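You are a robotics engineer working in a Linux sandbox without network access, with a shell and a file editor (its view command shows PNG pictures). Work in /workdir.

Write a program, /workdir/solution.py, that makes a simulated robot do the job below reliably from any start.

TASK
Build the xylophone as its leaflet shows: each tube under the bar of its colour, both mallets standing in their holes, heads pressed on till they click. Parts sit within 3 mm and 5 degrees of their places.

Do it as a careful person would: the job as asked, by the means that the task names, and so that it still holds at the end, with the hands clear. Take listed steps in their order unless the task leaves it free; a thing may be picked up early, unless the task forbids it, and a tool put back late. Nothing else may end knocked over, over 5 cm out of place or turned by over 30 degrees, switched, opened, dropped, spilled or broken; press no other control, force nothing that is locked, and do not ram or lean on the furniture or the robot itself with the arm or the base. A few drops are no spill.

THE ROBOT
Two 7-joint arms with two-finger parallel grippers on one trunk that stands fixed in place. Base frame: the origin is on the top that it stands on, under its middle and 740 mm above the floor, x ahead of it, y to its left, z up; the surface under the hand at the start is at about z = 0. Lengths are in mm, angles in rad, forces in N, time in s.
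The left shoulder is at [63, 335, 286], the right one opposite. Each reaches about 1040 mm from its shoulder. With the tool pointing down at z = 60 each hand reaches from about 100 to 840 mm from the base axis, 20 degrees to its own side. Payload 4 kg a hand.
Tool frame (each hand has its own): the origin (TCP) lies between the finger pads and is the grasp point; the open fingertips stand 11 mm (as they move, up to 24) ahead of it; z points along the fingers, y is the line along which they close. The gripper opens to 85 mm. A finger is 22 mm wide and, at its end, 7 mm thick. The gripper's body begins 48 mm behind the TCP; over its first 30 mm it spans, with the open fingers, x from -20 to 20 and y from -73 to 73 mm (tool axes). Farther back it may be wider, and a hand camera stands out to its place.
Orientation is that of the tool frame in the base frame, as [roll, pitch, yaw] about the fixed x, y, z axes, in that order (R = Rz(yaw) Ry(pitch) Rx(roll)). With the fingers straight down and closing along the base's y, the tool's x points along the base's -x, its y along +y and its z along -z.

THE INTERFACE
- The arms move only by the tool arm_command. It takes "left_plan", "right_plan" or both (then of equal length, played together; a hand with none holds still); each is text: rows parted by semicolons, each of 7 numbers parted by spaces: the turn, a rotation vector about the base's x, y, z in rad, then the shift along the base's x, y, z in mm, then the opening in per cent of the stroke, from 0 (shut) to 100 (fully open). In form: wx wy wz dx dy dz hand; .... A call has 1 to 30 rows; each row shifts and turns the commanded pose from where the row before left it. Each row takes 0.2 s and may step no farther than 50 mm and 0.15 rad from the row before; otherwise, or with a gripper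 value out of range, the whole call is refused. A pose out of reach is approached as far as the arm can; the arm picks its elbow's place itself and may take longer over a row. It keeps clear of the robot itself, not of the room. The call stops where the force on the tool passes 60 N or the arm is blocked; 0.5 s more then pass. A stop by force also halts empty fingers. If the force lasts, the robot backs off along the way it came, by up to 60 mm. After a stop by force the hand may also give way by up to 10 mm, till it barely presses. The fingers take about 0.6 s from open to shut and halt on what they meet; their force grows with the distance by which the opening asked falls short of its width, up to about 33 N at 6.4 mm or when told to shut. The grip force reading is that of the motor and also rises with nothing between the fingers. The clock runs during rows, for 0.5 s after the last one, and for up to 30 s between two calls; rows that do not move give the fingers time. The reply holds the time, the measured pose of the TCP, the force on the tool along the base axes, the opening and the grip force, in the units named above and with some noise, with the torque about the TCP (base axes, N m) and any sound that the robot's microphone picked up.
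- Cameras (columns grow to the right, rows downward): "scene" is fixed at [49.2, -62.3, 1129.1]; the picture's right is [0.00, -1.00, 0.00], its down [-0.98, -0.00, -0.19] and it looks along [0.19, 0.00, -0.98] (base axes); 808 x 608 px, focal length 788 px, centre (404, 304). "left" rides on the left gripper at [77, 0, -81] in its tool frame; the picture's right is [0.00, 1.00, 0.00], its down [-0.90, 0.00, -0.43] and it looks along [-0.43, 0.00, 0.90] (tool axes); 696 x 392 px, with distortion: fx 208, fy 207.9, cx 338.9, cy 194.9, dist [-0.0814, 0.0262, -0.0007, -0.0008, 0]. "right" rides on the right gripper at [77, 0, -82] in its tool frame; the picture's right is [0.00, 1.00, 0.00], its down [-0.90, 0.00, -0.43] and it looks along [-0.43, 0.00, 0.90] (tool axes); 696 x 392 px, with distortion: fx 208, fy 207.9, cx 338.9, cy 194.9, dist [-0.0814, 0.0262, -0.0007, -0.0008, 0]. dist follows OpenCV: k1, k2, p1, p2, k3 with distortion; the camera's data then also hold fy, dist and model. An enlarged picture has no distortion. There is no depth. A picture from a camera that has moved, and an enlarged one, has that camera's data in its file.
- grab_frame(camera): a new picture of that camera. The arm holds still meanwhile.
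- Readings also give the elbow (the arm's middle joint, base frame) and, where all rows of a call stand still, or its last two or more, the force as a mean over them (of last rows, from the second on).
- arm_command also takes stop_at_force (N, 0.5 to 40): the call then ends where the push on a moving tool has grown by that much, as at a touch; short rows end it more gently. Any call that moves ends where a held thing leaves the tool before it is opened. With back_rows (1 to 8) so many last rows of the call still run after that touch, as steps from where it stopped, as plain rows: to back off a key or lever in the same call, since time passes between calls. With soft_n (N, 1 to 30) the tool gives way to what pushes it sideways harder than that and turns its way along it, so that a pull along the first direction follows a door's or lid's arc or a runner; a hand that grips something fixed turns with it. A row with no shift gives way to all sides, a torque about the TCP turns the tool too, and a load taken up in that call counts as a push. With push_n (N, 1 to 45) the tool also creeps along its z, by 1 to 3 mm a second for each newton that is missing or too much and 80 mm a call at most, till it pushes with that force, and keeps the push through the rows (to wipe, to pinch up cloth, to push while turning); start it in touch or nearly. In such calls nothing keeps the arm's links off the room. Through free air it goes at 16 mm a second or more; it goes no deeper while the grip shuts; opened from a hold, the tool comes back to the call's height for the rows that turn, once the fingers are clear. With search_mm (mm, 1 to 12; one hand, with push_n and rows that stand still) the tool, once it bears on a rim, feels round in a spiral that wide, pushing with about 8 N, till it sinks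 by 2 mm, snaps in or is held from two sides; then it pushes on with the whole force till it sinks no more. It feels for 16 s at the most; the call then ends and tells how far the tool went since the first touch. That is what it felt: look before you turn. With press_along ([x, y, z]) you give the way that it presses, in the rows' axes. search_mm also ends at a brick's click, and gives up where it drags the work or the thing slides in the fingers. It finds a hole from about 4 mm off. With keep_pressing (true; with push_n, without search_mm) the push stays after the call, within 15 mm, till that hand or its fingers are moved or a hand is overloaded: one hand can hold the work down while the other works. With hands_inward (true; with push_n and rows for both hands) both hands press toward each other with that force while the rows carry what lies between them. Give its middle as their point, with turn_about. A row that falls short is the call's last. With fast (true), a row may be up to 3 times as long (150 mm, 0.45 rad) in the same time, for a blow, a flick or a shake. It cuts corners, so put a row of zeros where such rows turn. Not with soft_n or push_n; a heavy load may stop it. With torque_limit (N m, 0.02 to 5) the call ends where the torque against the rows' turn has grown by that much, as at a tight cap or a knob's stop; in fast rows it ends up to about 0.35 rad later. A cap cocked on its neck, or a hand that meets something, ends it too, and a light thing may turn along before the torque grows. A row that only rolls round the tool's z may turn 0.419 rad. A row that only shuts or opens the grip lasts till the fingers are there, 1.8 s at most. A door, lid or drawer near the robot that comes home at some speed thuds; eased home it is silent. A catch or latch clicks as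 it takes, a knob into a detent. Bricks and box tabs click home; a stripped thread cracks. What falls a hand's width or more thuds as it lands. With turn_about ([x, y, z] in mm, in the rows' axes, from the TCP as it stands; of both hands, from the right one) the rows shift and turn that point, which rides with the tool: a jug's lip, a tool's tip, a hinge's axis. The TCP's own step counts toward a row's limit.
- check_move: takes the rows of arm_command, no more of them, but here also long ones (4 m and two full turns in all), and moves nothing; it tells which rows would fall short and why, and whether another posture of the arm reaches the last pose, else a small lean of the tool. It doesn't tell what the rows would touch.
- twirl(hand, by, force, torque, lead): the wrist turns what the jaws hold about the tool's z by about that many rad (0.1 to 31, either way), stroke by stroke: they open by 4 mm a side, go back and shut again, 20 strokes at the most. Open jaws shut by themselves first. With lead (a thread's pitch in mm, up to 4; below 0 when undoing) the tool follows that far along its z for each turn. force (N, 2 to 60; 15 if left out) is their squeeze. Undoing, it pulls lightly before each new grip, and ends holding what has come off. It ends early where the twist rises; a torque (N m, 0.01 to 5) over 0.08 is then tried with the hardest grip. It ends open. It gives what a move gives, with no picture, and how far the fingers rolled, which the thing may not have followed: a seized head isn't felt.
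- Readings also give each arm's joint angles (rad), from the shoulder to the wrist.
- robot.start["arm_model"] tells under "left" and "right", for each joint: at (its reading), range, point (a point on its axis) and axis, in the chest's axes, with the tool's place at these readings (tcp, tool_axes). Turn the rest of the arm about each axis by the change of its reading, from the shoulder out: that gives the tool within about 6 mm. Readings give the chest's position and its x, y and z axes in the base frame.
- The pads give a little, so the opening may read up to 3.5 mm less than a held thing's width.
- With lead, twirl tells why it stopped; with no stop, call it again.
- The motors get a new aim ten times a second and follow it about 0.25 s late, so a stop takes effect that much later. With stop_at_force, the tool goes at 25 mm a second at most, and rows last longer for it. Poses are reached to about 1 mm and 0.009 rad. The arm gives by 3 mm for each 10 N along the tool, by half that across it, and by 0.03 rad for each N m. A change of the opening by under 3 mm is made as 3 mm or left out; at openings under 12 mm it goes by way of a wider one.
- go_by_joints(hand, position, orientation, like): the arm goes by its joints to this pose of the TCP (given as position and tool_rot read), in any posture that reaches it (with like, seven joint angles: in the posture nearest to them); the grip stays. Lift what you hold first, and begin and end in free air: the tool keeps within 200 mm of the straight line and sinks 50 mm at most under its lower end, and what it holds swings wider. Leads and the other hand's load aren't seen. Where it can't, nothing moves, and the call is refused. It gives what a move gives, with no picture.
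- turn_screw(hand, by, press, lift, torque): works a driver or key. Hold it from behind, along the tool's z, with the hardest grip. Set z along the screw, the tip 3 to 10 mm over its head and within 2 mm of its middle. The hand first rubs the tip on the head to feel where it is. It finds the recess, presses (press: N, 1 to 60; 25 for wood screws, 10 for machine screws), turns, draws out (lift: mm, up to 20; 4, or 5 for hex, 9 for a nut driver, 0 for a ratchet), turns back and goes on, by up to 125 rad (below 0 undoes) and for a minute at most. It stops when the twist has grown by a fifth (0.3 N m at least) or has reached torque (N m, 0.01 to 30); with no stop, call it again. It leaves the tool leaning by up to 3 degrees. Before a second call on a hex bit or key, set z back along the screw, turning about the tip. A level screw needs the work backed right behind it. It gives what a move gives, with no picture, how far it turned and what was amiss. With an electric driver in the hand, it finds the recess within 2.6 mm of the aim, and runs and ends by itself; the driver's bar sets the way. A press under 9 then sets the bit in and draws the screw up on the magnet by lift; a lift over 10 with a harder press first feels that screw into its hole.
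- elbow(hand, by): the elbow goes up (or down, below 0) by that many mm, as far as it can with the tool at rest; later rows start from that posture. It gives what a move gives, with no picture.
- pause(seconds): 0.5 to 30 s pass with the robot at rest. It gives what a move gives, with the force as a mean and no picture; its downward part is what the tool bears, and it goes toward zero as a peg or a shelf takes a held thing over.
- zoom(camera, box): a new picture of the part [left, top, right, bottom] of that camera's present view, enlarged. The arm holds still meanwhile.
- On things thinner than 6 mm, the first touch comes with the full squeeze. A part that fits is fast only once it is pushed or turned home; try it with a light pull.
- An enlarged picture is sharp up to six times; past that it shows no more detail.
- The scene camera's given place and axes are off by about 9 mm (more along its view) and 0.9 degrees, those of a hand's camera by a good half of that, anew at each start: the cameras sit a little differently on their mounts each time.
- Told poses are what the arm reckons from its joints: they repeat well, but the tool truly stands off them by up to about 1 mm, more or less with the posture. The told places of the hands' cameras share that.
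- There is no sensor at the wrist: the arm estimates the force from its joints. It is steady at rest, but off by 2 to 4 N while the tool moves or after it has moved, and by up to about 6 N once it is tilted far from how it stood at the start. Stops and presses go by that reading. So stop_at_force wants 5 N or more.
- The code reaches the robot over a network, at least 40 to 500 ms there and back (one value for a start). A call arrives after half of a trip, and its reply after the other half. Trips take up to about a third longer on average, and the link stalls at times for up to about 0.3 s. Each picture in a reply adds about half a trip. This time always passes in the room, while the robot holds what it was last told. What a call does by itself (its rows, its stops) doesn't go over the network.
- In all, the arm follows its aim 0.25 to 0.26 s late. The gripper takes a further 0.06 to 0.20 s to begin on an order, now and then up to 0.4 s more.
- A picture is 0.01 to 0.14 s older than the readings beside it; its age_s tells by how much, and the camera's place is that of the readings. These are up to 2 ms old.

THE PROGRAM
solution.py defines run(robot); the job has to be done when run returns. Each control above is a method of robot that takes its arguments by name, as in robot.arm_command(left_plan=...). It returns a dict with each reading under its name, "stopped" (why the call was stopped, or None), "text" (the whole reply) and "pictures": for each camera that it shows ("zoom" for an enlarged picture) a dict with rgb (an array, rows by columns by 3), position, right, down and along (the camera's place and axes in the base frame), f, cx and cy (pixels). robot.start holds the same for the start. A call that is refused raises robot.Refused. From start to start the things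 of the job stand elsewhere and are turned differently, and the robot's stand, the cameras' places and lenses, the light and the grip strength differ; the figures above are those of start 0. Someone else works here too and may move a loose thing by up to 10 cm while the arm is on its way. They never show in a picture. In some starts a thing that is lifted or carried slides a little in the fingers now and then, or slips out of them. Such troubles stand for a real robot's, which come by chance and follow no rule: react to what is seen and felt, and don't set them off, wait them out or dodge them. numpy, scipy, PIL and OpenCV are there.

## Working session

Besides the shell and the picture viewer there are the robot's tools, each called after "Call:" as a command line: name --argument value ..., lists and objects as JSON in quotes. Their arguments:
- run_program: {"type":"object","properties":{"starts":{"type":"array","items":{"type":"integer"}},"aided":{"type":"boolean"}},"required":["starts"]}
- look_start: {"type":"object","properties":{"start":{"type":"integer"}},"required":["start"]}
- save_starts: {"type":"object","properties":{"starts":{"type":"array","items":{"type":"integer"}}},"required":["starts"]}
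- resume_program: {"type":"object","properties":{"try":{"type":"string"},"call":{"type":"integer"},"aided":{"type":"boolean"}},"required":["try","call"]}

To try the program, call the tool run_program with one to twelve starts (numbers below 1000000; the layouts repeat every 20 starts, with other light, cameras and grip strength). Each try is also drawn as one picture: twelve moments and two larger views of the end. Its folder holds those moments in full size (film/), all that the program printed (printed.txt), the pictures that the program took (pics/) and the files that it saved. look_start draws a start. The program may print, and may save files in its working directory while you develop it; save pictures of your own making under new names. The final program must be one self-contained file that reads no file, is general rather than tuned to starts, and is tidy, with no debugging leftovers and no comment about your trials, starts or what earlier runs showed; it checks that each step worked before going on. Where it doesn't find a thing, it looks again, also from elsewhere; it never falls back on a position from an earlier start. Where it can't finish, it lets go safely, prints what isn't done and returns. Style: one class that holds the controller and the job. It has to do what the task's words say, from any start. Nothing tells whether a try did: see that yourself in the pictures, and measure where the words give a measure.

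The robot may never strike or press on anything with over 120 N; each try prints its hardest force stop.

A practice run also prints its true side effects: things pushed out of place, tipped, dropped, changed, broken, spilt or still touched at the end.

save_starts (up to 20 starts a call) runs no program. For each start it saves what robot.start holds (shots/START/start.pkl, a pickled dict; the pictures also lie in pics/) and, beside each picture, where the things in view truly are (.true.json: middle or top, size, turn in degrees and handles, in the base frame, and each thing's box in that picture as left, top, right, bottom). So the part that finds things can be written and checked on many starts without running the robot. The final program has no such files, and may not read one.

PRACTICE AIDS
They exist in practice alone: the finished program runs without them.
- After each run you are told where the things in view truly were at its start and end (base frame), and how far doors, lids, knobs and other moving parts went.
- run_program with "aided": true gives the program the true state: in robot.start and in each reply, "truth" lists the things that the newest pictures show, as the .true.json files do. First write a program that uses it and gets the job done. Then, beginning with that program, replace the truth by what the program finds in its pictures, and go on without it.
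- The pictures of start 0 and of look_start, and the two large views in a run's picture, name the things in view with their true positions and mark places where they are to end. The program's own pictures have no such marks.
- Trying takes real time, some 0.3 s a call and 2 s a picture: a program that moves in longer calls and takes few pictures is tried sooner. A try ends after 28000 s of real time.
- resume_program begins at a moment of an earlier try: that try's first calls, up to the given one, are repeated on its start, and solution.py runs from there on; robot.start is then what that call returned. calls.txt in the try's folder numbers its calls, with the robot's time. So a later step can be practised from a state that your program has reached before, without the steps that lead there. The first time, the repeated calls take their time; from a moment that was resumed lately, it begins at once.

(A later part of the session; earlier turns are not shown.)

```bash
cd /workdir && sed -n 1,480p src/f_job.py
```

```text
# ---------------------------------------------------------------- the job

SURE = 0.72          # agreement from which a thing counts as seen
OVERVIEW = 120.0     # height over a grip from which its surroundings are looked at
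GUARD = 8.0          # force at which a careful move ends
AWKWARD = 5.0        # cost of a plan from which a change of grip is considered
SPREAD = 50.0        # opening of the fingers that drag a bar
SETBACKS = 10        # how often the work on one part may go wrong
ELSEWHERE = (-70, 110, 0)
WORKPLACE = (400, 560)  # how far from the frame, in x and y, the job's own things may be
STRAY = 150.0        # how far from where it was seen a part may turn up unnoticed
ELBOW_HEIGHT = 420.0  # below this an elbow is raised
LEAN = 2.2           # how far a mallet's head may stand off its place
GIVE = 0.3           # how far the arm gives for each newton
PRESSES = (12, 17, 22, 27)
PECKS = ((0, 0), (0, 0), (0, 1.5), (0, -1.5), (2, 0), (-2, 0), (4, 0), (-4, 0))


class XylophoneBuilder:
    """Drives the two arms, keeps what is known of the table, and builds the xylophone."""

    def __init__(self, robot):
        self.robot, self.state = robot, dict(robot.start)
        self.arms = {hand: read_arm(robot.start, hand) for hand in HANDS}
        self.lenses = {hand: read_lens(robot.start["pictures"][hand], self.tool(hand))
                       for hand in HANDS}
        self.aims = {hand: self.tool(hand) for hand in HANDS}
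        self.openings = dict.fromkeys(HANDS, STROKE)
        self.hand = HANDS[0]
        self.steps = kit()
        self.parts = [part for step in self.steps for part in step]
        self.frame = self.leaflet = self.rest = self.held = self.part = self.trying = None
        self.frame_moved = self.clicked = self.reviewed = False
        self.stick_places = []

    # ------------------------------------------------------------ moving

    def reading(self, name):
        return np.array(self.state[f"{self.hand}_{name}"])

    def tool(self, hand=None):
        hand = hand or self.hand
        turn = Rotation.from_euler("xyz", self.state[f"{hand}_tool_rot"]).as_rotvec()
        return pose(self.state[f"{hand}_position"], turn)

    def load(self):
        """Points on the held part, in the tool's frame."""
        return skin(placed_solids(self.held.part.model, inverse(self.held.pose)), 8)

    def play(self, poses, stride=46.0, **options):
        """Lead the working hand through poses; False if something stopped it."""
        rows = plan_rows([self.aims[self.hand], *poses], self.openings[self.hand], stride)
        for first in range(0, len(rows), 30):
            plan = {f"{self.hand}_plan": "; ".join(rows[first:first + 30])}
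            self.state.update(self.robot.arm_command(**plan, **options))
            self.aims[self.hand] = self.tool()
            self.clicked |= "heard: snap" in self.state["text"]
            self.check_hold()
            if self.state["stopped"]:
                return False
        lag = difference(poses[-1], self.tool())
        if "push_n" not in options:
            self.aims[self.hand] = nudged(poses[-1], lag * (0.3 if np.linalg.norm(lag[3:]) < 6 else 1))
        return np.linalg.norm(lag[3:]) < (2.5 if options else 6) and np.linalg.norm(lag[:3]) < 0.05

    def check_hold(self):
        if self.held and not -4 < self.reading("finger_gap") - self.held.width < 5:
            part, self.held = self.held.part, None
            part.pose, part.last_seen = None, self.reading("position") * (1, 1, 0)
            raise RuntimeError(f"the {part.name} slipped out")

    def reach(self, *poses, stride=46.0):
        """Go through poses in free air; False if the arm falls short of the last."""
        for way in (poses, poses[-1:]):
            if self.play([*way, poses[-1]], stride):
                return True
            if self.state["stopped"]:
                raise RuntimeError(f"the {self.hand} hand was stopped")
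        return False

    def move(self, *poses, stride=46.0):
        if not self.reach(*poses, stride=stride):
            raise RuntimeError(f"the {self.hand} hand did not get there")

    def feel(self, *poses, stride=5.0, force=GUARD):
        """Go slowly through poses; False if the hand touched something on the way."""
        return self.play(poses, stride, stop_at_force=force)

    def settle(self, target, tolerance=0.7):
        """Go to a nearby pose and correct until the held part's feet, or the TCP, are in place."""
        feet = apply(inverse(self.held.pose), self.held.part.model.feet) if self.held else [(0, 0, 0)]
        for _ in range(4):
            self.move(target, stride=20)
            if np.linalg.norm(apply(target - self.tool(), feet)[:, :2], axis=1).max() < tolerance:
                return

    def set_opening(self, gap):
        self.openings[self.hand] = gap
        self.play([self.aims[self.hand]])

    def go_by_joints(self, target):
        angles = posture(self.arms[self.hand], target)
        self.state.update(self.robot.go_by_joints(
            hand=self.hand, position=target[:3, 3].tolist(),
            orientation=Rotation.from_matrix(target[:3, :3]).as_euler("xyz").tolist(),
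            like=None if angles is None else angles.tolist()))
        self.aims[self.hand] = target
        self.check_hold()

    def raise_elbow(self):
        lack = ELBOW_HEIGHT - self.reading("elbow")[2]
        if lack > 0:
            self.state.update(self.robot.elbow(hand=self.hand, by=float(lack + 120)))
            self.check_hold()

    def follow(self, way):
        """Go along a way, in short legs if the hand is slanted, as the elbow then tends to sink."""
        leg = 3 if max(tool[2, 2] for tool in way) > -0.8 else len(way)
        for first in range(0, len(way), leg):
            self.raise_elbow()
            if not self.reach(*way[first:first + leg]):
                return False
        return True

    def travel(self, target):
        """Go to a far pose, over everything that stands on the way."""
        arm = self.arms[self.hand]
        angles = posture(arm, target)
        if angles is None:
            raise RuntimeError(f"out of the {self.hand} hand's reach")
        wrist_turn = (self.reading("joint angles")[6] - angles[6]) * arm.axes[0, 2]
        way = sweep(arm.points[1], self.tool(), target, wrist_turn)
        body = hand_points(round(max(float(self.reading("finger_gap")), self.openings[self.hand])))
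        if self.held:
            body = np.vstack([body, self.load()])
        heights = np.maximum(self.heights(MARGINS[-1], wall=False), self.unknown_heights())
        way = [pose((min(0, self.wall() - apply(tool, body)[:, 0].max()), 0, 0)) @ tool for tool in way]
        lifts = [max(0, 25 - headroom(heights, apply(tool, body))) for tool in way]
        way = [raised(tool, lift) for tool, lift in zip(way, maximum_filter1d(lifts, 3))]
        plan = "; ".join(plan_rows([self.tool(), *way, target], STROKE, stride=1e3, turn=3))
        verdict = self.robot.check_move(**{f"{self.hand}_plan": plan})
        if f"{self.hand} hand would fall short" in verdict or not self.follow([*way, target]):
            top = max(tool[2, 3] for tool in way) + 60
            self.reach(raised(self.tool(), top - self.tool()[2, 3]))
            self.go_by_joints(raised(target, top - target[2, 3]))
            self.move(target)
        self.raise_elbow()

    def parking(self):
        side = np.sign(self.arms[self.hand].points[1, 1])
        return downward((150, side * 650, 400), side * 1.3)

    def use(self, hand):
        """Make a hand the working one, with the other out of its way."""
        if hand != self.hand:
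            self.travel(self.parking())
            self.hand = hand

    # ------------------------------------------------------------ what stands where

    def wall(self):
        if self.leaflet is None:
            return 1000.0
        return apply(self.leaflet, LEAFLET.solids[0].points)[:, 0].max() + 10

    def heights(self, margin=0, without=None, loose=True, wall=True):
        """The height map of all that is known, but for one part and the one in the hand."""
        solids = [lathe((40, 0), (40, 345), count=12)]
        solids += [lathe((56, 0), (56, 345), count=16) + arm.points[0] * (1, 1, 0)
                   for arm in self.arms.values()]
        if wall:
            solids.append(block((self.wall(), 1050), (-1200, 1000), (0, 1000)))
        if self.leaflet is not None:
            solids += [apply(self.leaflet, step) for step in LEAFLET_STEPS]
        for model, placed in ((FRAME, self.frame), (REST, self.rest)):
            if placed is not None and (loose or model is FRAME):
                solids += placed_solids(model, placed)
        for part in self.parts:
            carried = self.held and part is self.held.part
            if part.pose is not None and part is not without and not carried and (loose or part.seated):
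                solids += placed_solids(part.model, part.pose)
        return height_map(solids, margin)

    def maps(self, part):
        """The height maps on which the grips on a part are checked, from tight to roomy."""
        return [self.heights(margin, without=part) - (0 if margin else 1) for margin in MARGINS]

    def unknown_heights(self):
        """How high things may stand that are not on the map, as those of the neighbouring places."""
        if self.frame is None:
            return 90.0
        sides = [apply(pose(self.frame[:3, 3]), block((60, 700), (side * WORKPLACE[1] - side * 40, side * 1200),
                                                      (0, 270))) for side in (-1, 1)]
        return np.maximum(height_map(sides), 90)

    def seat(self, part):
        return self.frame @ part.seat

    def shift_frame(self, frame):
        for part in self.parts:
            if part.seated:
                part.pose = frame @ inverse(self.frame) @ part.pose
        self.frame = frame

    # ------------------------------------------------------------ looking

    def photo(self, points):
        """An enlarged picture of the working hand's camera that shows these points."""
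        lens = self.lenses[self.hand]
        self.state.update(self.robot.zoom(camera=self.hand, box=zoom_box(lens, self.tool(), points)))
        return make_view(self.state["pictures"]["zoom"], lens, self.tool(), float(self.reading("finger_gap")))

    def survey(self, shift=(0, 0, 0)):
        """Pictures of the whole table, from both hands."""
        views = []
        for hand in sorted(HANDS, key=lambda hand: hand != self.hand):
            self.use(hand)
            self.set_opening(STROKE)
            outer, inner = (380, 60) if hand == "left" else (-620, -280)
            for x, y, pitch in ((330, outer, -12), (400, outer, 15), (400, inner, 15), (330, inner, -12)):
                self.travel(downward(np.add((x, y, 390), shift), 0, pitch * DEG))
                views.append(self.photo(apply(self.tool(), block((-140, 260), (-380, 380), (400,)))))
        return views

    def assembly(self, frame):
        """The model and the height map of the frame as far as it is built, were it at a pose."""
        seated = [part for part in self.parts if part.seated]
        solids = [placed_solids(part.model, frame @ part.seat) for part in seated]
        return (frame_under([part for part in seated if part.model.kind == "bar"]),
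                height_map(chain(placed_solids(FRAME, frame), *solids)))

    def sight_frame(self, view):
        """The pose at which a picture shows the frame best, wherever that is, with its agreement."""
        found, tried = [(0.0, None)], []
        for frame in frame_guesses(view):
            if not any(alike(frame, other, 12, 0.14) for other in tried):
                tried.append(frame)
                model, heights = self.assembly(raised(frame, -12))
                for reach in (10, 4):
                    frame = fit([view], model, frame, (0.03, 0.03, 0.1, 15, 15, 10), reach, heights)
                score, share = agreement(view, model, frame, heights)
                found.append((score * (share > 0.25), frame))
        return max(found, key=lambda item: item[0])

    def place_frame(self, views, guess):
        """Take up the level pose near a guess at which the frame fits all the pictures."""
        guess = levelled(guess)
        model, heights = self.assembly(guess)
        self.shift_frame(fit(views, model, guess, (1e-4, 1e-4, 0.03, 12, 12, 0.1), 12, heights))

    def find_frame(self, views):
        """Find the frame by its rings; False if no picture shows it."""
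        score, frame = max(map(self.sight_frame, views), key=lambda item: item[0])
        if score > 0.6:
            self.place_frame(views, frame)
        return score > 0.6

    def find_leaflet(self, views):
        heights = height_map(placed_solids(FRAME, self.frame))
        foot = pose(self.frame[:3, 3])
        views = [view for view in views if contour(view, LEAFLET, foot @ pose((140, 0, 0))).share > 0.15]
        found = [fit(views, LEAFLET, foot @ pose((x, y, 0)), (1e-4, 1e-4, 0.1, 50, 50, 0.1), 40, heights)
                 for x in (110, 150, 190) for y in (-60, 0, 60)]
        self.leaflet = max(found, key=lambda leaflet: sum(
            np.prod(agreement(view, LEAFLET, leaflet, heights)) for view in views))

    def find_parts(self, views):
        """Take up the places of all the loose parts that the pictures show, and list those."""
        heights = self.heights(loose=False, wall=False)
        waiting = [part for part in self.parts if not part.seated
                   and (part.pose is None or at_rest(part.model, part.pose))]
        models = {id(part.model): part.model for part in waiting}.values()
        found = [(score, share, model, placed) for model in models for view in views
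                 for score, share, placed in sightings(view, model, heights)
                 if share > (0.85 if model.kind == "stick" else 0.55) and self.within_bounds(placed)]
        seen = []
        for score, _, model, placed in sorted(found, key=lambda item: -item[0] * min(item[1], 0.9)):
            def distance(part):
                if part.pose is None:
                    return STRAY
                return np.linalg.norm((middle_of(part.model, part.pose) - middle_of(model, placed))[:2])

            twins = [part for part in self.parts if part.model is model]
            part = min((twin for twin in twins if twin in waiting), key=distance, default=None)
            taken = seen + [twin for twin in twins if twin not in waiting]
            if not part or distance(part) > STRAY or any(distance(other) < 20 for other in taken):
                continue
            if score > (SURE if part.pose is None else SURE - 0.1 if distance(part) < 12 else SURE + 0.1):
                part.pose, part.last_seen = placed, middle_of(model, placed)
                waiting.remove(part)
                seen.append(part)
        self.find_rest()
        return seen

    def within_bounds(self, placed):
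        return (np.abs(placed - self.frame)[:2, 3] < WORKPLACE).all()

    def find_fallen(self, part, views, spot):
        """Take up the pose of a lost part if the pictures show it fallen over or lying on something."""
        known = placed_solids(FRAME, self.frame)[1:] + placed_solids(LEAFLET, self.leaflet)
        for other in self.parts:
            if other.pose is not None and other is not part:
                known += placed_solids(other.model, other.pose)
        found = tumbles(views, part.model, spot, known, self.heights(without=part, wall=False))
        if found:
            part.pose = on_table(part.model, max(found, key=lambda item: item[0])[1])

    def find_rest(self):
        """The rest lies under the two sticks as long as they lie side by side."""
        sticks = [part.pose for part in self.steps[2]
                  if part.pose is not None and at_rest(part.model, part.pose)]
        if len(sticks) == 2 and sticks[0][:3, 2] @ sticks[1][:3, 2] > 0.99:
            first, second = (apply(stick, (0, 0, STICK_LENGTH / 2)) for stick in sticks)
            x, y, _ = sticks[0][:3, 2] + sticks[1][:3, 2]
            if abs(np.linalg.norm(first - second) - 48) < 6:
                self.rest = pose((first + second) / 2 * (1, 1, 0), np.arctan2(y, x) * UP)

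    def lookouts(self, hand, point, distance, yaws, slant):
        """For each yaw that allows it, a tool pose from which the camera looks down at a point."""
        arm, lens = self.arms[hand], self.lenses[hand]
        maps = [np.maximum(self.heights(25), self.unknown_heights())]
        x, y, _ = point - arm.points[1]
        for yaw in np.arctan2(y, x) + np.array(yaws):
            options = []
            for lean, side in [(0, 0), *product((0.35, 0.7), np.arange(0, 360, 45) * DEG)]:
                tool = pose(point, lean * np.array([np.cos(side), np.sin(side), 0])) @ downward((0, 0, 0), yaw)
                tool = tool @ pose(-lens.mount[:3, 3] - distance * unit(np.array([-slant, 0, 1])))
                options.append(Record(tool=tool, cost=lean + crowding(maps, tool, [STROKE])))
            best = cheapest(arm, options, 0)
            if best:
                yield best.tool

    def calibrate(self):
        """Find how the working hand's camera sits on its mount, from three views of the frame."""
        lens, views, frames = self.lenses[self.hand], [], []
        top = apply(self.frame, block((-75, 75), (-145, 145), (PLATE_TOP,)))
        for tool in list(self.lookouts(self.hand, top.mean(axis=0), 260, (-1.3, 0.1, 1.5), 0.15)):
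            self.travel(tool)
            view = self.photo(top)
            score, frame = self.sight_frame(view)
            if score > SURE:
                views.append(view)
                frames.append(frame)
        if len(views) > 1:
            correction, error = mount_correction(views, frames)
            lens.mount, lens.sure = lens.mount @ correction, error < 1.5
            for view in views:
                view.camera = view.tool @ lens.mount
            self.place_frame(views, frames[0])

    def past_load(self, view):
        """The view without what the part in the hand hides."""
        if not self.held:
            return view
        return masked(view, placed_solids(self.held.part.model, view.tool @ inverse(self.held.pose)))

    def follow_frame(self, view):
        """The frame's pose in a picture, or None; the more of it shows, the more its known pose follows."""
        view, heights = self.past_load(view), self.heights(wall=False)
        for spread in (0.4, 1.5):
            frame = fit([view], FRAME, self.frame, (1e-4, 1e-4, 0.001, spread, spread, 0.3), 4, heights)
            score, share = agreement(view, FRAME, frame, heights)
            if score > 0.5:
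                self.shift_frame(levelled(nudged(self.frame, share * difference(self.frame, frame))))
                return frame
        return None if share > 0.1 and score < 0.35 else self.frame

    def look_around(self):
        """The first look: the frame, the leaflet, the cameras' mounts and the parts."""
        views = self.survey()
        for lens in self.lenses.values():
            lens.cast = colour_cast([view for view in views if view.lens is lens])
        if not self.find_frame(views) and not self.find_frame(self.survey(ELSEWHERE)):
            raise RuntimeError("the frame is not in sight")
        self.find_leaflet(views)
        for hand in sorted(HANDS, key=lambda hand: hand != self.hand):
            self.use(hand)
            self.calibrate()
        for view in views:
            view.camera = view.tool @ view.lens.mount
        self.find_leaflet(views)
        self.stick_places = [part.pose for part in self.find_parts(views) if part.model.kind == "stick"]

    def spots(self, point):
        """Where to look for a thing: at a point, if there is one, and then all round the frame."""
        spots = [self.frame[:3, 3] + (x, y, 0) for x in (-190, 130) for y in (-400, -135, 135, 400)]
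        if point is None:
            return spots
        return [point] + sorted(spots, key=lambda spot: np.linalg.norm(spot - point))

    def look_at(self, spot, yaws=(0, 2, -2)):
        """Pictures of a spot from several sides, by the hand that gets most of them."""
        hands = [self.hand] + [hand for hand in HANDS if hand != self.hand and not self.held]
        tools = {hand: list(self.lookouts(hand, spot, 330, yaws, 0.36)) for hand in hands}
        self.use(max(hands, key=lambda hand: len(tools[hand])))
        return [self.past_load(self.photo(circle(200, spot)))
                for tool in tools[self.hand] if self.attempt(self.travel, tool)]

    def look_for_frame(self):
        spots = self.spots(self.frame[:3, 3] + PLATE_TOP * UP)
        if not any(map(self.find_frame, filter(None, map(self.look_at, spots)))):
            raise RuntimeError("the frame is not in sight")
        self.frame_moved = False

    def look_for(self, part):
        """Search for a lost part, which may be in its seat, lie as it was laid out, or have fallen."""
        part.searches += 1
        self.set_opening(STROKE)
        for spot in self.spots(part.last_seen):
            views = self.look_at(spot)
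            if not views:
                continue
            if any(self.sits(part, [view]) for view in views) or self.sits(part, views):
                return
            self.find_parts(views)
            heights = self.heights(without=part, wall=False)
            if part.pose is None or support(views, part.model, part.pose, heights)[0] < SURE:
                self.find_fallen(part, views + self.look_at(spot, (-1, 1, 2.8)), spot)
            if part.pose is not None:
                return
        raise RuntimeError(f"the {part.name} is not in sight")

    def sits(self, part, views):
        """Whether pictures show a part in its seat; it then counts as seated."""
        seat, heights = self.seat(part), self.heights(without=part, wall=False)
        standing = part.base or part
        placed = fit(views, part.model, seat, (0.02, 0.02, 0.005, 0.4, 0.4, 4), 8 if part.base else 4,
                     heights, pose(apply(self.seat(standing), (0, 0, standing.depth / 2))))
        score, share = support(views, part.model, placed, heights)
        if score > (0.4 if part.base else 0.55) and share > 0.2:
            part.seated = abs(placed[2, 3] - seat[2, 3]) < 3.5
            if part.seated or len(views) > 1:
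                part.pose = seat if part.seated and not part.base else placed
        return part.seated

    def review(self):
        """Look over the bars and the heads; one that is not seen in its seat counts as lost."""
        views = self.look_at(self.frame[:3, 3] + PIN_TOP * UP)
        for part in self.steps[1] + self.steps[3]:
            known, part.seated = part.pose, False
            if not any(self.sits(part, [view]) for view in views):
                part.pose, part.last_seen = None, middle_of(part.model, known)
        self.reviewed = not self.due()

    # ------------------------------------------------------------ planning

    def due(self):
        """The parts of the leaflet's first unfinished step that are not yet seated."""
        waiting = ([part for part in step if not part.seated] for step in self.steps)
        return next(filter(None, waiting), [])

    def spare_places(self, part):
        """Poses in which a part can be set down clear of the others, the nearest first."""
        model, near = part.model, middle_of(part.model, part.pose)
        spots = [self.frame[:3, 3] + (x, side * y, 0)
                 for x in (-130, -30, 70) for y in range(230, 480, 60) for side in (-1, 1)]
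        if model.kind == "stick":
            places = self.stick_places
        elif model.kind == "bar":
            places = [pose(spot, yaw * DEG * UP) for spot in spots for yaw in range(0, 360, 45)]
        else:
            places = map(pose, spots)
        heights = self.heights(20, without=part)
        body = skin([piece.points for piece in model.solids], 8)
        floor = 21 if model.kind == "stick" else 0
        free = [placed for placed in places if height_under(heights, apply(placed, body)).max() <= floor]
        return sorted(free, key=lambda placed: np.linalg.norm(placed[:3, 3] - near))

    def goals_aside(self, part):
        """Where a part may be let go: flat, or also tipped if it is a bar that has fallen."""
        places = self.spare_places(part)
        if part.model.kind != "bar" or at_rest(part.model, part.pose):
            return places
        return [placed @ tip for placed in places[:32] for tip in tipped(part.model)]

    def ways_to_take(self, part, placed, grip, maps):
        options = []
        roll = 0.14 if at_rest(part.model, placed) else 0.72
```

```bash
cd /workdir && sed -n 481,971p src/f_job.py
```

```text
        for spin in spins(part.model):
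            tool = placed @ spin @ grip.pose
            if tool[2, 2] < -0.45 and abs(tool[2, 1]) < roll:
                room, gap = min((crowding(maps, tool, [grip.width + extra, grip.width]) + price, grip.width + extra)
                                for extra, price in ((20, 0), (12, 0.3), (7, 0.9)))
                eye = apply(raised(tool, 30), self.lenses[self.hand].mount[:3, 3])
                hidden = not in_sight(maps[0], apply(tool, [(0, 0, finger_tip(grip.width) - 12)]), eye)[0]
                options.append(Record(tool=tool, width=grip.width, gap=gap, room=room, cost=room + 2.0 * hidden
                                      + 3 * max(abs(tool[2, 1]) - 0.14, 0) + mistrust(part, tool)))
        return options

    def ways_to_leave(self, part, grip, maps, goals):
        options, width = [], grip.width
        for goal, spin in product(goals, spins(part.model)[::1 if len(goals) == 1 else 3]):
            tool = goal @ spin @ grip.pose
            if tool[2, 2] < 0.05 and abs(tool[2, 1]) < 0.75:
                drops = part.model.drops if alike(goal, self.seat(part), 1) else (0,)
                cost, drop = min((crowding(maps, raised(tool, drop), [width + 6, width]) + 0.12 * drop, drop)
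                                 for drop in drops)
                if part.model.kind == "bar":
                    cost += 6 * (1 - goal[2, 2])
                options.append(Record(tool=tool, goal=goal, spin=spin, drop=drop, cost=cost + mistrust(part, tool)))
        return options

    def plan_for(self, part, placed, goals, limit=np.inf):
        """The cheapest hand and grip that take a part from a pose and bring it to a goal, or None."""
        maps = self.maps(part)
        best = None
        for grip in grips(part.model):
            if grip.cost >= limit:
                break
            takes = self.ways_to_take(part, placed, grip, maps)
            if all(np.isinf(option.cost) for option in takes):
                continue
            leaves = self.ways_to_leave(part, grip, maps, goals)
            for hand in HANDS:
                take = self.lenses[hand].sure and cheapest(self.arms[hand], takes, OVERVIEW)
                leave = take and cheapest(self.arms[hand], leaves, part.depth + 60)
                if leave:
                    cost = (grip.cost + take.cost + leave.cost + (hand != self.hand)
                            + sum(failure.hand == hand for failure in part.failures))
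                    if cost < limit:
                        best, limit = Record(hand=hand, take=take, leave=leave, cost=cost), cost
        return best

    def plan(self, part):
        """How to seat a part, or to set it aside if it is not due or gives a better grip then."""
        due, seat = part in self.due(), self.seat(part)
        direct = self.plan_for(part, part.pose, [seat]) if due else None
        if direct and direct.cost < AWKWARD or np.isinf(self.ease(part)):
            return direct
        goals = [goal for goal in self.goals_aside(part) if not alike(goal, part.pose, 25, 1)]
        if due and at_rest(part.model, part.pose):
            limit = direct.cost - 1.5 if direct else np.inf
            goals = [goal for goal in goals[:24] if self.plan_for(part, goal, [seat], limit)]
        return goals and self.plan_for(part, part.pose, goals) or direct

    def plan_drag(self, part):
        """How to draw a bar that lies on the table to where the fingers have room, or None."""
        top = np.vstack(placed_solids(part.model, part.pose))[:, 2].max()
        if part.model.kind != "bar" or top > part.model.width + 3 or self.ease(part) < AWKWARD:
            return None
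        seated = [other for other in self.parts if other.seated]
        heights = self.supposing(seated, None, lambda: self.heights(without=part))
        middle = middle_of(part.model, part.pose)
        body = middle + 0.85 * (skin(placed_solids(part.model, part.pose), 4) - middle) / (0.87, 1, 1)
        yaw, maps, plans = np.arctan2(part.pose[1, 0], part.pose[0, 0]), self.maps(part), []
        presses = [downward((*middle[:2], top), yaw + side * 90 * DEG, pitch * DEG)
                   @ pose((np.sign(pitch) * PAD_HALF_WIDTH, 0, -finger_tip(SPREAD)))
                   for side in (-1, 1) for pitch in (0, -15, 15, -30, 30)]
        for heading, length in product(yaw + np.arange(0, 360, 45) * DEG, (25, 50, 90, 140)):
            shift = length * np.array([np.cos(heading), np.sin(heading), 0])
            if any(height_under(heights, body + share * shift).max() > 0 for share in np.linspace(0.1, 1, 10)):
                continue
            cost = length / 40 + self.supposing([part], pose(shift) @ part.pose, lambda: self.ease(part))
            options = [Record(tool=tool, shift=shift, cost=cost + 4 * (1 + tool[2, 2]) + mistrust(part, tool) + max(
                crowding(maps, pose(share * shift + 2 * UP) @ tool, [SPREAD]) for share in (0, 0.5, 1)))
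                for tool in presses]
            for hand in HANDS:
                best = self.lenses[hand].sure and cheapest(self.arms[hand], options, OVERVIEW)
                if best and posture(self.arms[hand], pose(shift) @ best.tool) is not None:
                    plans.append(Record(hand=hand, part=part, **vars(best)))
        return min(plans, key=lambda plan: plan.cost, default=None)

    def neighbours(self, point, reach):
        """The loose parts round a point, the nearest first."""
        def distance(part):
            return np.linalg.norm((middle_of(part.model, part.pose) - point)[:2])

        loose = [part for part in self.parts if part.pose is not None and not part.seated]
        return sorted((part for part in loose if distance(part) < reach), key=distance)

    def supposing(self, parts, placed, question):
        """The answer to a question if these parts were at a pose, or gone."""
        poses = [part.pose for part in parts]
        for part in parts:
            part.pose = placed
        answer = question()
        for part, before in zip(parts, poses):
            part.pose = before
        return answer

    def trapped_by(self, part):
        """A loose part that would be hard to take from under this one, once it is seated."""
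        seat = self.seat(part)
        for other in self.neighbours(seat[:3, 3], 220) if part.model.kind == "bar" else ():
            if other is not part:
                later = self.supposing([part], seat, lambda: self.ease(other))
                if later > 2.5 and later > self.ease(other) + 1 and self.plan(other):
                    return other
        return None

    def blocked_by(self, part):
        """The nearest loose part that can be taken, if this one has a roomy grip without its neighbours."""
        near = self.neighbours(middle_of(part.model, part.pose), 170)[1:]
        if not self.supposing(near, None, lambda: self.roomy(part)):
            return None
        return next(filter(self.roomy, near), None)

    def roomy(self, part):
        plan = self.plan(part)
        return bool(plan) and plan.cost < CROWDING_COSTS[1]

    def ease(self, part):
        """The cost of the best grip on a part, wherever it is to go."""
        maps = self.maps(part)
        best = np.inf
        for grip in grips(part.model):
            if grip.cost < best:
                takes = self.ways_to_take(part, part.pose, grip, maps)
                for arm in self.arms.values():
                    take = takes and cheapest(arm, takes, OVERVIEW)
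                    best = min(best, grip.cost + take.cost) if take else best
        return best

    def choose(self, waiting):
        """The part to handle next: one that is due or in the way; None if none can be taken."""
        waiting = sorted(waiting, key=lambda part: (at_rest(part.model, part.pose), part.setbacks))
        for part in filter(self.roomy, waiting):
            return self.trapped_by(part) or part
        for part in chain(filter(None, map(self.blocked_by, waiting)), filter(self.plan, waiting)):
            return part
        return None

    # ------------------------------------------------------------ taking

    def confirm(self, part, view=None):
        """Measure a resting part's place anew."""
        view = view or self.photo(np.vstack(placed_solids(part.model, part.pose)))
        heights = self.heights(without=part, loose=False, wall=False)
        tilt = 1e-4 if at_rest(part.model, part.pose) else 0.01
        lift = 0.1 if at_rest(part.model, part.pose) and part.model.kind == "bar" else 1
        placed = fit([view], part.model, part.pose, (tilt, tilt, 0.03, 3, 3, lift), 4, heights,
                     pose(middle_of(part.model, part.pose)))
        score, share = agreement(view, part.model, placed, heights)
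        if score > (0.55 if at_rest(part.model, part.pose) else 0.35):
            part.pose, part.last_seen = on_table(part.model, placed), middle_of(part.model, placed)
        elif share > 0.1:
            part.pose = None
            raise RuntimeError(f"the {part.name} is not where it was")

    def hover(self, part):
        """Go over a part and look at it and its surroundings, until the plan for it holds."""
        for crowded in (0, 1.5, 1.5, 1.5):
            plan = self.plan(part)
            if not plan:
                break
            self.use(plan.hand)
            self.trying = Record(hand=self.hand, tool=plan.take.tool)
            self.openings[self.hand] = STROKE
            self.travel(raised(plan.take.tool, OVERVIEW))
            view = self.photo(circle(120, middle_of(part.model, part.pose)))
            grip = inverse(part.pose) @ plan.take.tool
            if part not in self.find_parts([view]):
                self.confirm(part, view)
            maps = self.maps(part)
            for tool in (part.pose @ spin @ grip for spin in spins(part.model)):
                if alike(tool, plan.take.tool, 20, 0.13) and crowding(
                        maps, tool, [plan.take.gap, plan.take.width]) <= max(plan.take.room, crowded):
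                    plan.take.tool = tool
                    return plan
        raise RuntimeError(f"there is no grip on the {part.name}")

    def take(self, part):
        """Pick a part up, with looks at it from close by and just before the fingers shut."""
        plan = self.hover(part)
        grip = inverse(part.pose) @ plan.take.tool
        self.openings[self.hand] = plan.take.gap
        self.move(raised(plan.take.tool, OVERVIEW), drawn_back(plan.take.tool, 30), stride=30)
        try:
            self.confirm(part)
            tool = part.pose @ grip
            if not self.feel(drawn_back(tool, 20), tool):
                raise RuntimeError(f"the fingers touched something beside the {part.name}")
            self.confirm(part)
            self.set_opening(0)
            width = width_held(part.model, self.reading("finger_gap"))
            self.held = Record(part=part, width=width,
                               pose=centred(part.model, inverse(part.pose) @ self.tool(), width))
            self.check_hold()
        except RuntimeError:
            self.let_go(plan.take.gap)
            raise
        part.searches = 0
        self.move(raised(self.tool(), 40), stride=15)
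        self.draw_out()
        return plan

    def draw_out(self):
        """Draw the lifted part sideways out from under anything that overhangs it."""
        heights, load = self.heights(MARGINS[2]), apply(self.tool(), self.load())
        if headroom(heights, load) < 0:
            body = np.vstack([load, apply(self.tool(), hand_points(round(self.held.width)))])
            for shift in np.vstack([circle(length, count=12) for length in (15, 30, 50, 80)]):
                if headroom(heights, body + shift) > 0:
                    self.feel(pose(shift) @ self.tool())
                    return

    def let_go(self, gap):
        """Open the fingers and draw the hand up."""
        self.held = None
        self.set_opening(gap)
        self.move(drawn_back(self.tool(), 25), stride=10)
        self.move(raised(self.tool(), 70), stride=30)

    def measure_grip(self, view):
        """Find how the part sits between the fingers, in case it has slid."""
        model = self.held.part.model
        axes = view.tool @ pose((0, 0, finger_tip(self.held.width) - 6))
        guess = view.tool @ inverse(self.held.pose)
        found = [(fit([view], model, guess, (0.01, 1e-4, 0.01, 0.02, 0.7, 0.02), 2, axes=axes), 0.0)]
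        if model.kind == "head":
            slides, spread = [(shift, 0) for shift in (0, 3, -3)], (0.01, 0.01, 0.01, 2, 0.7, 2)
        else:
            slides = [(0, tilt) for tilt in (0, 0.12, -0.12, 0.25, -0.25)]
            spread = (0.01, 0.06, 0.01, 2, 0.7, 2)
        for shift, tilt in slides:
            slid = axes @ pose((shift, 0, 0), (0, tilt, 0)) @ inverse(axes) @ guess
            doubt = 0.4 * abs(tilt) + 0.02 * abs(shift) + (0.08 if model.kind in ("tube", "head") else -0.02)
            found.append((fit([view], model, slid, spread, 4 if shift else 8, axes=axes), doubt))
        scores = [agreement(view, model, placed)[0] - doubt for placed, doubt in found]
        if max(scores) < 0.22:
            raise RuntimeError(f"the {self.held.part.name} is not seen between the fingers")
        self.held.pose = inverse(found[np.argmax(scores)][0]) @ view.tool

    # ------------------------------------------------------------ seating

    def carry(self, part, goals, height):
        """Bring the held part over the best of its goals."""
        ways = self.ways_to_leave(part, self.held, self.maps(part), goals)
        leave = cheapest(self.arms[self.hand], ways, height, len(ways))
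        if not leave:
            raise RuntimeError(f"there is no room to set the {part.name} down")
        self.trying = Record(hand=self.hand, tool=leave.tool)
        self.travel(raised(leave.tool, height))
        return leave

    def aim(self, part, spin, wary):
        """Look at the held part and its seat: the tool's poses at the seat's mouth and in the seat."""
        placed = self.tool() @ inverse(self.held.pose)
        body = circle(15, 40 * UP) if part.model.kind == "stick" else part.model.solids[0].points
        view = self.photo(np.vstack([apply(placed, body), circle(15, placed[:3, 3]),
                                     circle(35, self.seat(part)[:3, 3] + part.depth * UP)]))
        self.measure_grip(view)
        frame = self.follow_stick(part.base, view) if part.base else self.follow_frame(view)
        if frame is None and wary:
            self.frame_moved, self.trying = True, None
            raise RuntimeError("the frame is not where it was")
        if frame is None and part.base:
            part.base.pose, part.base.seated = None, False
            raise RuntimeError(f"the {part.base.name} is not seen standing")
        frame = self.frame if frame is None else frame
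        home = frame @ part.seat @ spin @ self.held.pose
        return pose(self.lean(part) + part.depth * UP) @ home, home

    def follow_stick(self, stick, view):
        """Bring a standing stick's pose up to date: the frame's pose, or None if it is not seen."""
        view, heights = self.past_load(view), self.heights(without=stick, wall=False)
        placed = fit([view], stick.model, stick.pose, (0.02, 0.02, 1e-4, 0.3, 0.3, 0.1), 4, heights,
                     pose(apply(self.seat(stick), (0, 0, HOLE_DEPTH / 2))))
        if agreement(view, stick.model, placed, heights)[0] < 0.4:
            return None
        stick.pose = placed
        return self.frame

    def lean(self, part):
        """How far the tip of the stick that is to bear a part leans out of the upright."""
        if not part.base:
            return np.zeros(3)
        return apply(part.base.pose - self.seat(part.base), (0, 0, STICK_LENGTH))

    def enter(self, part, mouth, drop):
        """Lower the held part from over its seat's mouth; False if it does not go in."""
        def depth():
            return mouth[2, 3] - self.tool()[2, 3]

        self.settle(raised(mouth, 4))
        self.feel(raised(mouth, -7), stride=2)
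        if depth() < part.model.entry or part.base:
            return depth() > part.model.entry
        way = part.depth - drop - 0.5
        self.feel(raised(self.aims[self.hand], depth() - way), force=1.5 * GUARD)
        if depth() < 0.6 * way or part.model.kind != "bar":
            return depth() > 0.6 * way
        grip = self.held.pose
        self.measure_grip(self.photo(placed_solids(part.model, self.tool() @ inverse(grip))[0]))
        return alike(grip, self.held.pose, 6, 0.05)

    def press(self, home):
        """Push down toward a pose, harder each time until it clicks; False if nothing is met."""
        self.clicked = False
        self.settle(raised(home, self.tool()[2, 3] - home[2, 3]))
        for force in PRESSES:
            unhindered = self.feel(raised(home, 2 - GIVE * force), stride=2, force=force)
            if self.clicked:
                return True
        return not unhindered

    def press_from_above(self, head, home):
        """Press on a head with the shut fingertips, as the grip was too weak to make it click."""
        edge = PAD_HALF_WIDTH * np.round(np.clip(10 * home[2, 0], -1, 1))
        top = apply(self.seat(head), HEAD_HEIGHT * UP)
        tool = pose(top - apply(home, (-edge, 0, finger_tip(0)))) @ home
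        self.set_opening(0)
        self.move(raised(tool, 50), raised(tool, 12), stride=20)
        self.press(raised(tool, -2))
        self.let_go(head.model.width + 12)

    def finish_mallet(self, head, home):
        """Let go of a head that is on its stick, see that it has clicked, and set the mallet straight."""
        self.held, head.pose, head.last_seen = None, None, self.seat(head)[:3, 3]
        gap = head.model.width + 12
        self.feel(raised(home, -1), stride=2)
        home = raised(home, self.tool()[2, 3] - home[2, 3] + 0.5)
        self.settle(home)
        self.let_go(gap)
        if not self.clicked:
            self.press_from_above(head, home)
        for _ in range(3):
            self.check_seat(head)
            lean = (head.pose - self.seat(head))[:3, 3] * (1, 1, 0)
            if np.linalg.norm(lean) < LEAN:
                return
            self.move(raised(pose(lean) @ home, 60))
            self.feel(pose(lean) @ home, stride=10)
            self.set_opening(0)
            home = pose(-0.3 * lean) @ home
            self.settle(home)
            self.let_go(gap)

    def insert(self, part, wary=True):
        """Carry the held part to its seat, lower it in, let go and check that it sits."""
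        for _ in range(2):
            grip = self.held.pose
            leave = self.carry(part, [self.seat(part)], part.depth + 55)
            mouth, home = self.aim(part, leave.spin, wary)
            if alike(grip, self.held.pose, 2.5, 0.04):
                break
        for along, aside in PECKS:
            self.move(raised(mouth, 30 if part.base else 18), stride=20)
            mouth, home = self.aim(part, leave.spin, wary)
            across = unit(mouth[:3, 1] * (1, 1, 0))
            offset = pose(along * np.cross(across, UP) + aside * across)
            if self.enter(part, offset @ mouth, leave.drop) and (not part.base or self.press(home)):
                break
            self.move(raised(self.tool(), mouth[2, 3] + 8 - self.tool()[2, 3]), stride=10)
        else:
            self.frame_moved = wary
            raise RuntimeError(f"the {part.name} does not go in")
        if part.base:
            self.finish_mallet(part, home)
        else:
            self.let_go(part.model.width + 6)
            self.check_seat(part)

    def check_seat(self, part):
        """Look at a part that has just been let go in its seat."""
        part.pose, part.last_seen = self.seat(part), self.seat(part)[:3, 3]
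        view = self.photo(np.vstack([circle(70, middle_of(part.model, part.pose)),
                                     *placed_solids(part.model, part.pose)]))
        self.follow_frame(view)
        part.pose, part.seated = None, False
        if not self.sits(part, [view]):
            raise RuntimeError(f"the {part.name} does not sit")

    def set_aside(self, part, places):
        """Set the held part down on the table."""
        leave = self.carry(part, places, 45)
        self.feel(raised(leave.tool, 20), raised(leave.tool, -3))
        part.pose = leave.goal if at_rest(part.model, leave.goal) else None
        part.last_seen = middle_of(part.model, leave.goal)
        self.let_go(self.held.width + 12)

    def make_room(self, waiting):
        """Draw a bar that is wedged in out into the open, under two fingertips."""
        near = [self.neighbours(middle_of(part.model, part.pose), 80) for part in waiting]
        plan = next(filter(None, map(self.plan_drag, chain(waiting, *near))), None)
        if not plan:
            self.part.pose = None
            raise RuntimeError(f"there is no grip on the {self.part.name}")
        part = self.part = plan.part
        part.setbacks += 1
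        self.use(plan.hand)
        self.trying, self.openings[self.hand] = plan, SPREAD
        self.travel(raised(plan.tool, OVERVIEW))
        self.move(raised(plan.tool, 30), stride=30)
        press = inverse(part.pose) @ plan.tool
        self.confirm(part)
        self.feel(raised(part.pose @ press, 10), raised(part.pose @ press, -6), stride=3)
        self.play([pose(plan.shift) @ self.tool()], stride=6, push_n=GUARD, press_along=[0, 0, -1])
        part.pose, part.last_seen = None, middle_of(part.model, part.pose) + plan.shift
        self.let_go(SPREAD)

    # ------------------------------------------------------------ the whole

    def unfold(self):
        """Bring both arms from their starting postures to the sides."""
        for self.hand in HANDS:
            x, y, _ = self.reading("position")
            self.move(pose((min(x, 420), y, 410) - self.reading("position")) @ self.tool())
        for self.hand in HANDS:
            self.go_by_joints(self.parking())
        self.hand = HANDS[0]

    def advance(self, waiting):
        """Do the next thing that the job needs."""
        self.trying = None
        found = [part for part in waiting if part.pose is not None]
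        lost = [part for part in self.parts if part.pose is None
                and (part.searches < 2 or part in waiting and not found)]
        if self.frame_moved:
            self.look_for_frame()
            if self.held:
                self.insert(self.held.part, wary=False)
        elif self.held:
            self.set_aside(self.held.part, self.goals_aside(self.held.part))
        elif lost:
            self.part = lost[0]
            self.look_for(self.part)
        elif not waiting:
            self.review()
        else:
            self.part = found[0]
            chosen = self.choose(found)
            if chosen:
                self.handle(chosen)
            else:
                self.make_room(found)

    def handle(self, part):
        """Take a part and seat it, or set it aside if that is the plan."""
        self.part = part
        goal = self.take(part).leave.goal
        if alike(goal, self.seat(part), 10):
            self.insert(part)
        else:
            part.setbacks += 1
            self.set_aside(part, [goal])

    def put_down(self):
        """Lower what the hand still holds until it rests, and let go."""
        if self.held:
            self.feel(raised(self.tool(), -self.tool()[2, 3]))
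            self.let_go(STROKE)

    def attempt(self, action, *arguments):
        """Do something; False, with a word on why, if it went wrong."""
        try:
            action(*arguments)
        except (RuntimeError, ValueError, cv2.error, self.robot.Refused) as trouble:
            print(f"Setback: {trouble}.")
            return False
        return True

    def build(self):
        ready = any(self.attempt(self.unfold) and self.attempt(self.look_around) for _ in range(2))
        while ready and not self.reviewed and all(part.setbacks < SETBACKS for part in self.parts):
            if not self.attempt(self.advance, self.due()):
                self.part.setbacks += 1
                if self.trying and self.part.pose is not None:
                    self.part.failures.append(self.trying)
        if self.held:
            self.attempt(self.set_aside, self.held.part, self.goals_aside(self.held.part))
        self.attempt(self.put_down)
        self.attempt(self.travel, self.parking())
        missing = [part.name for part in self.parts if not part.seated]
        print(f"Not in place: {', '.join(missing)}." if missing else "The xylophone is built.")


def run(robot):
    XylophoneBuilder(robot).build()
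```

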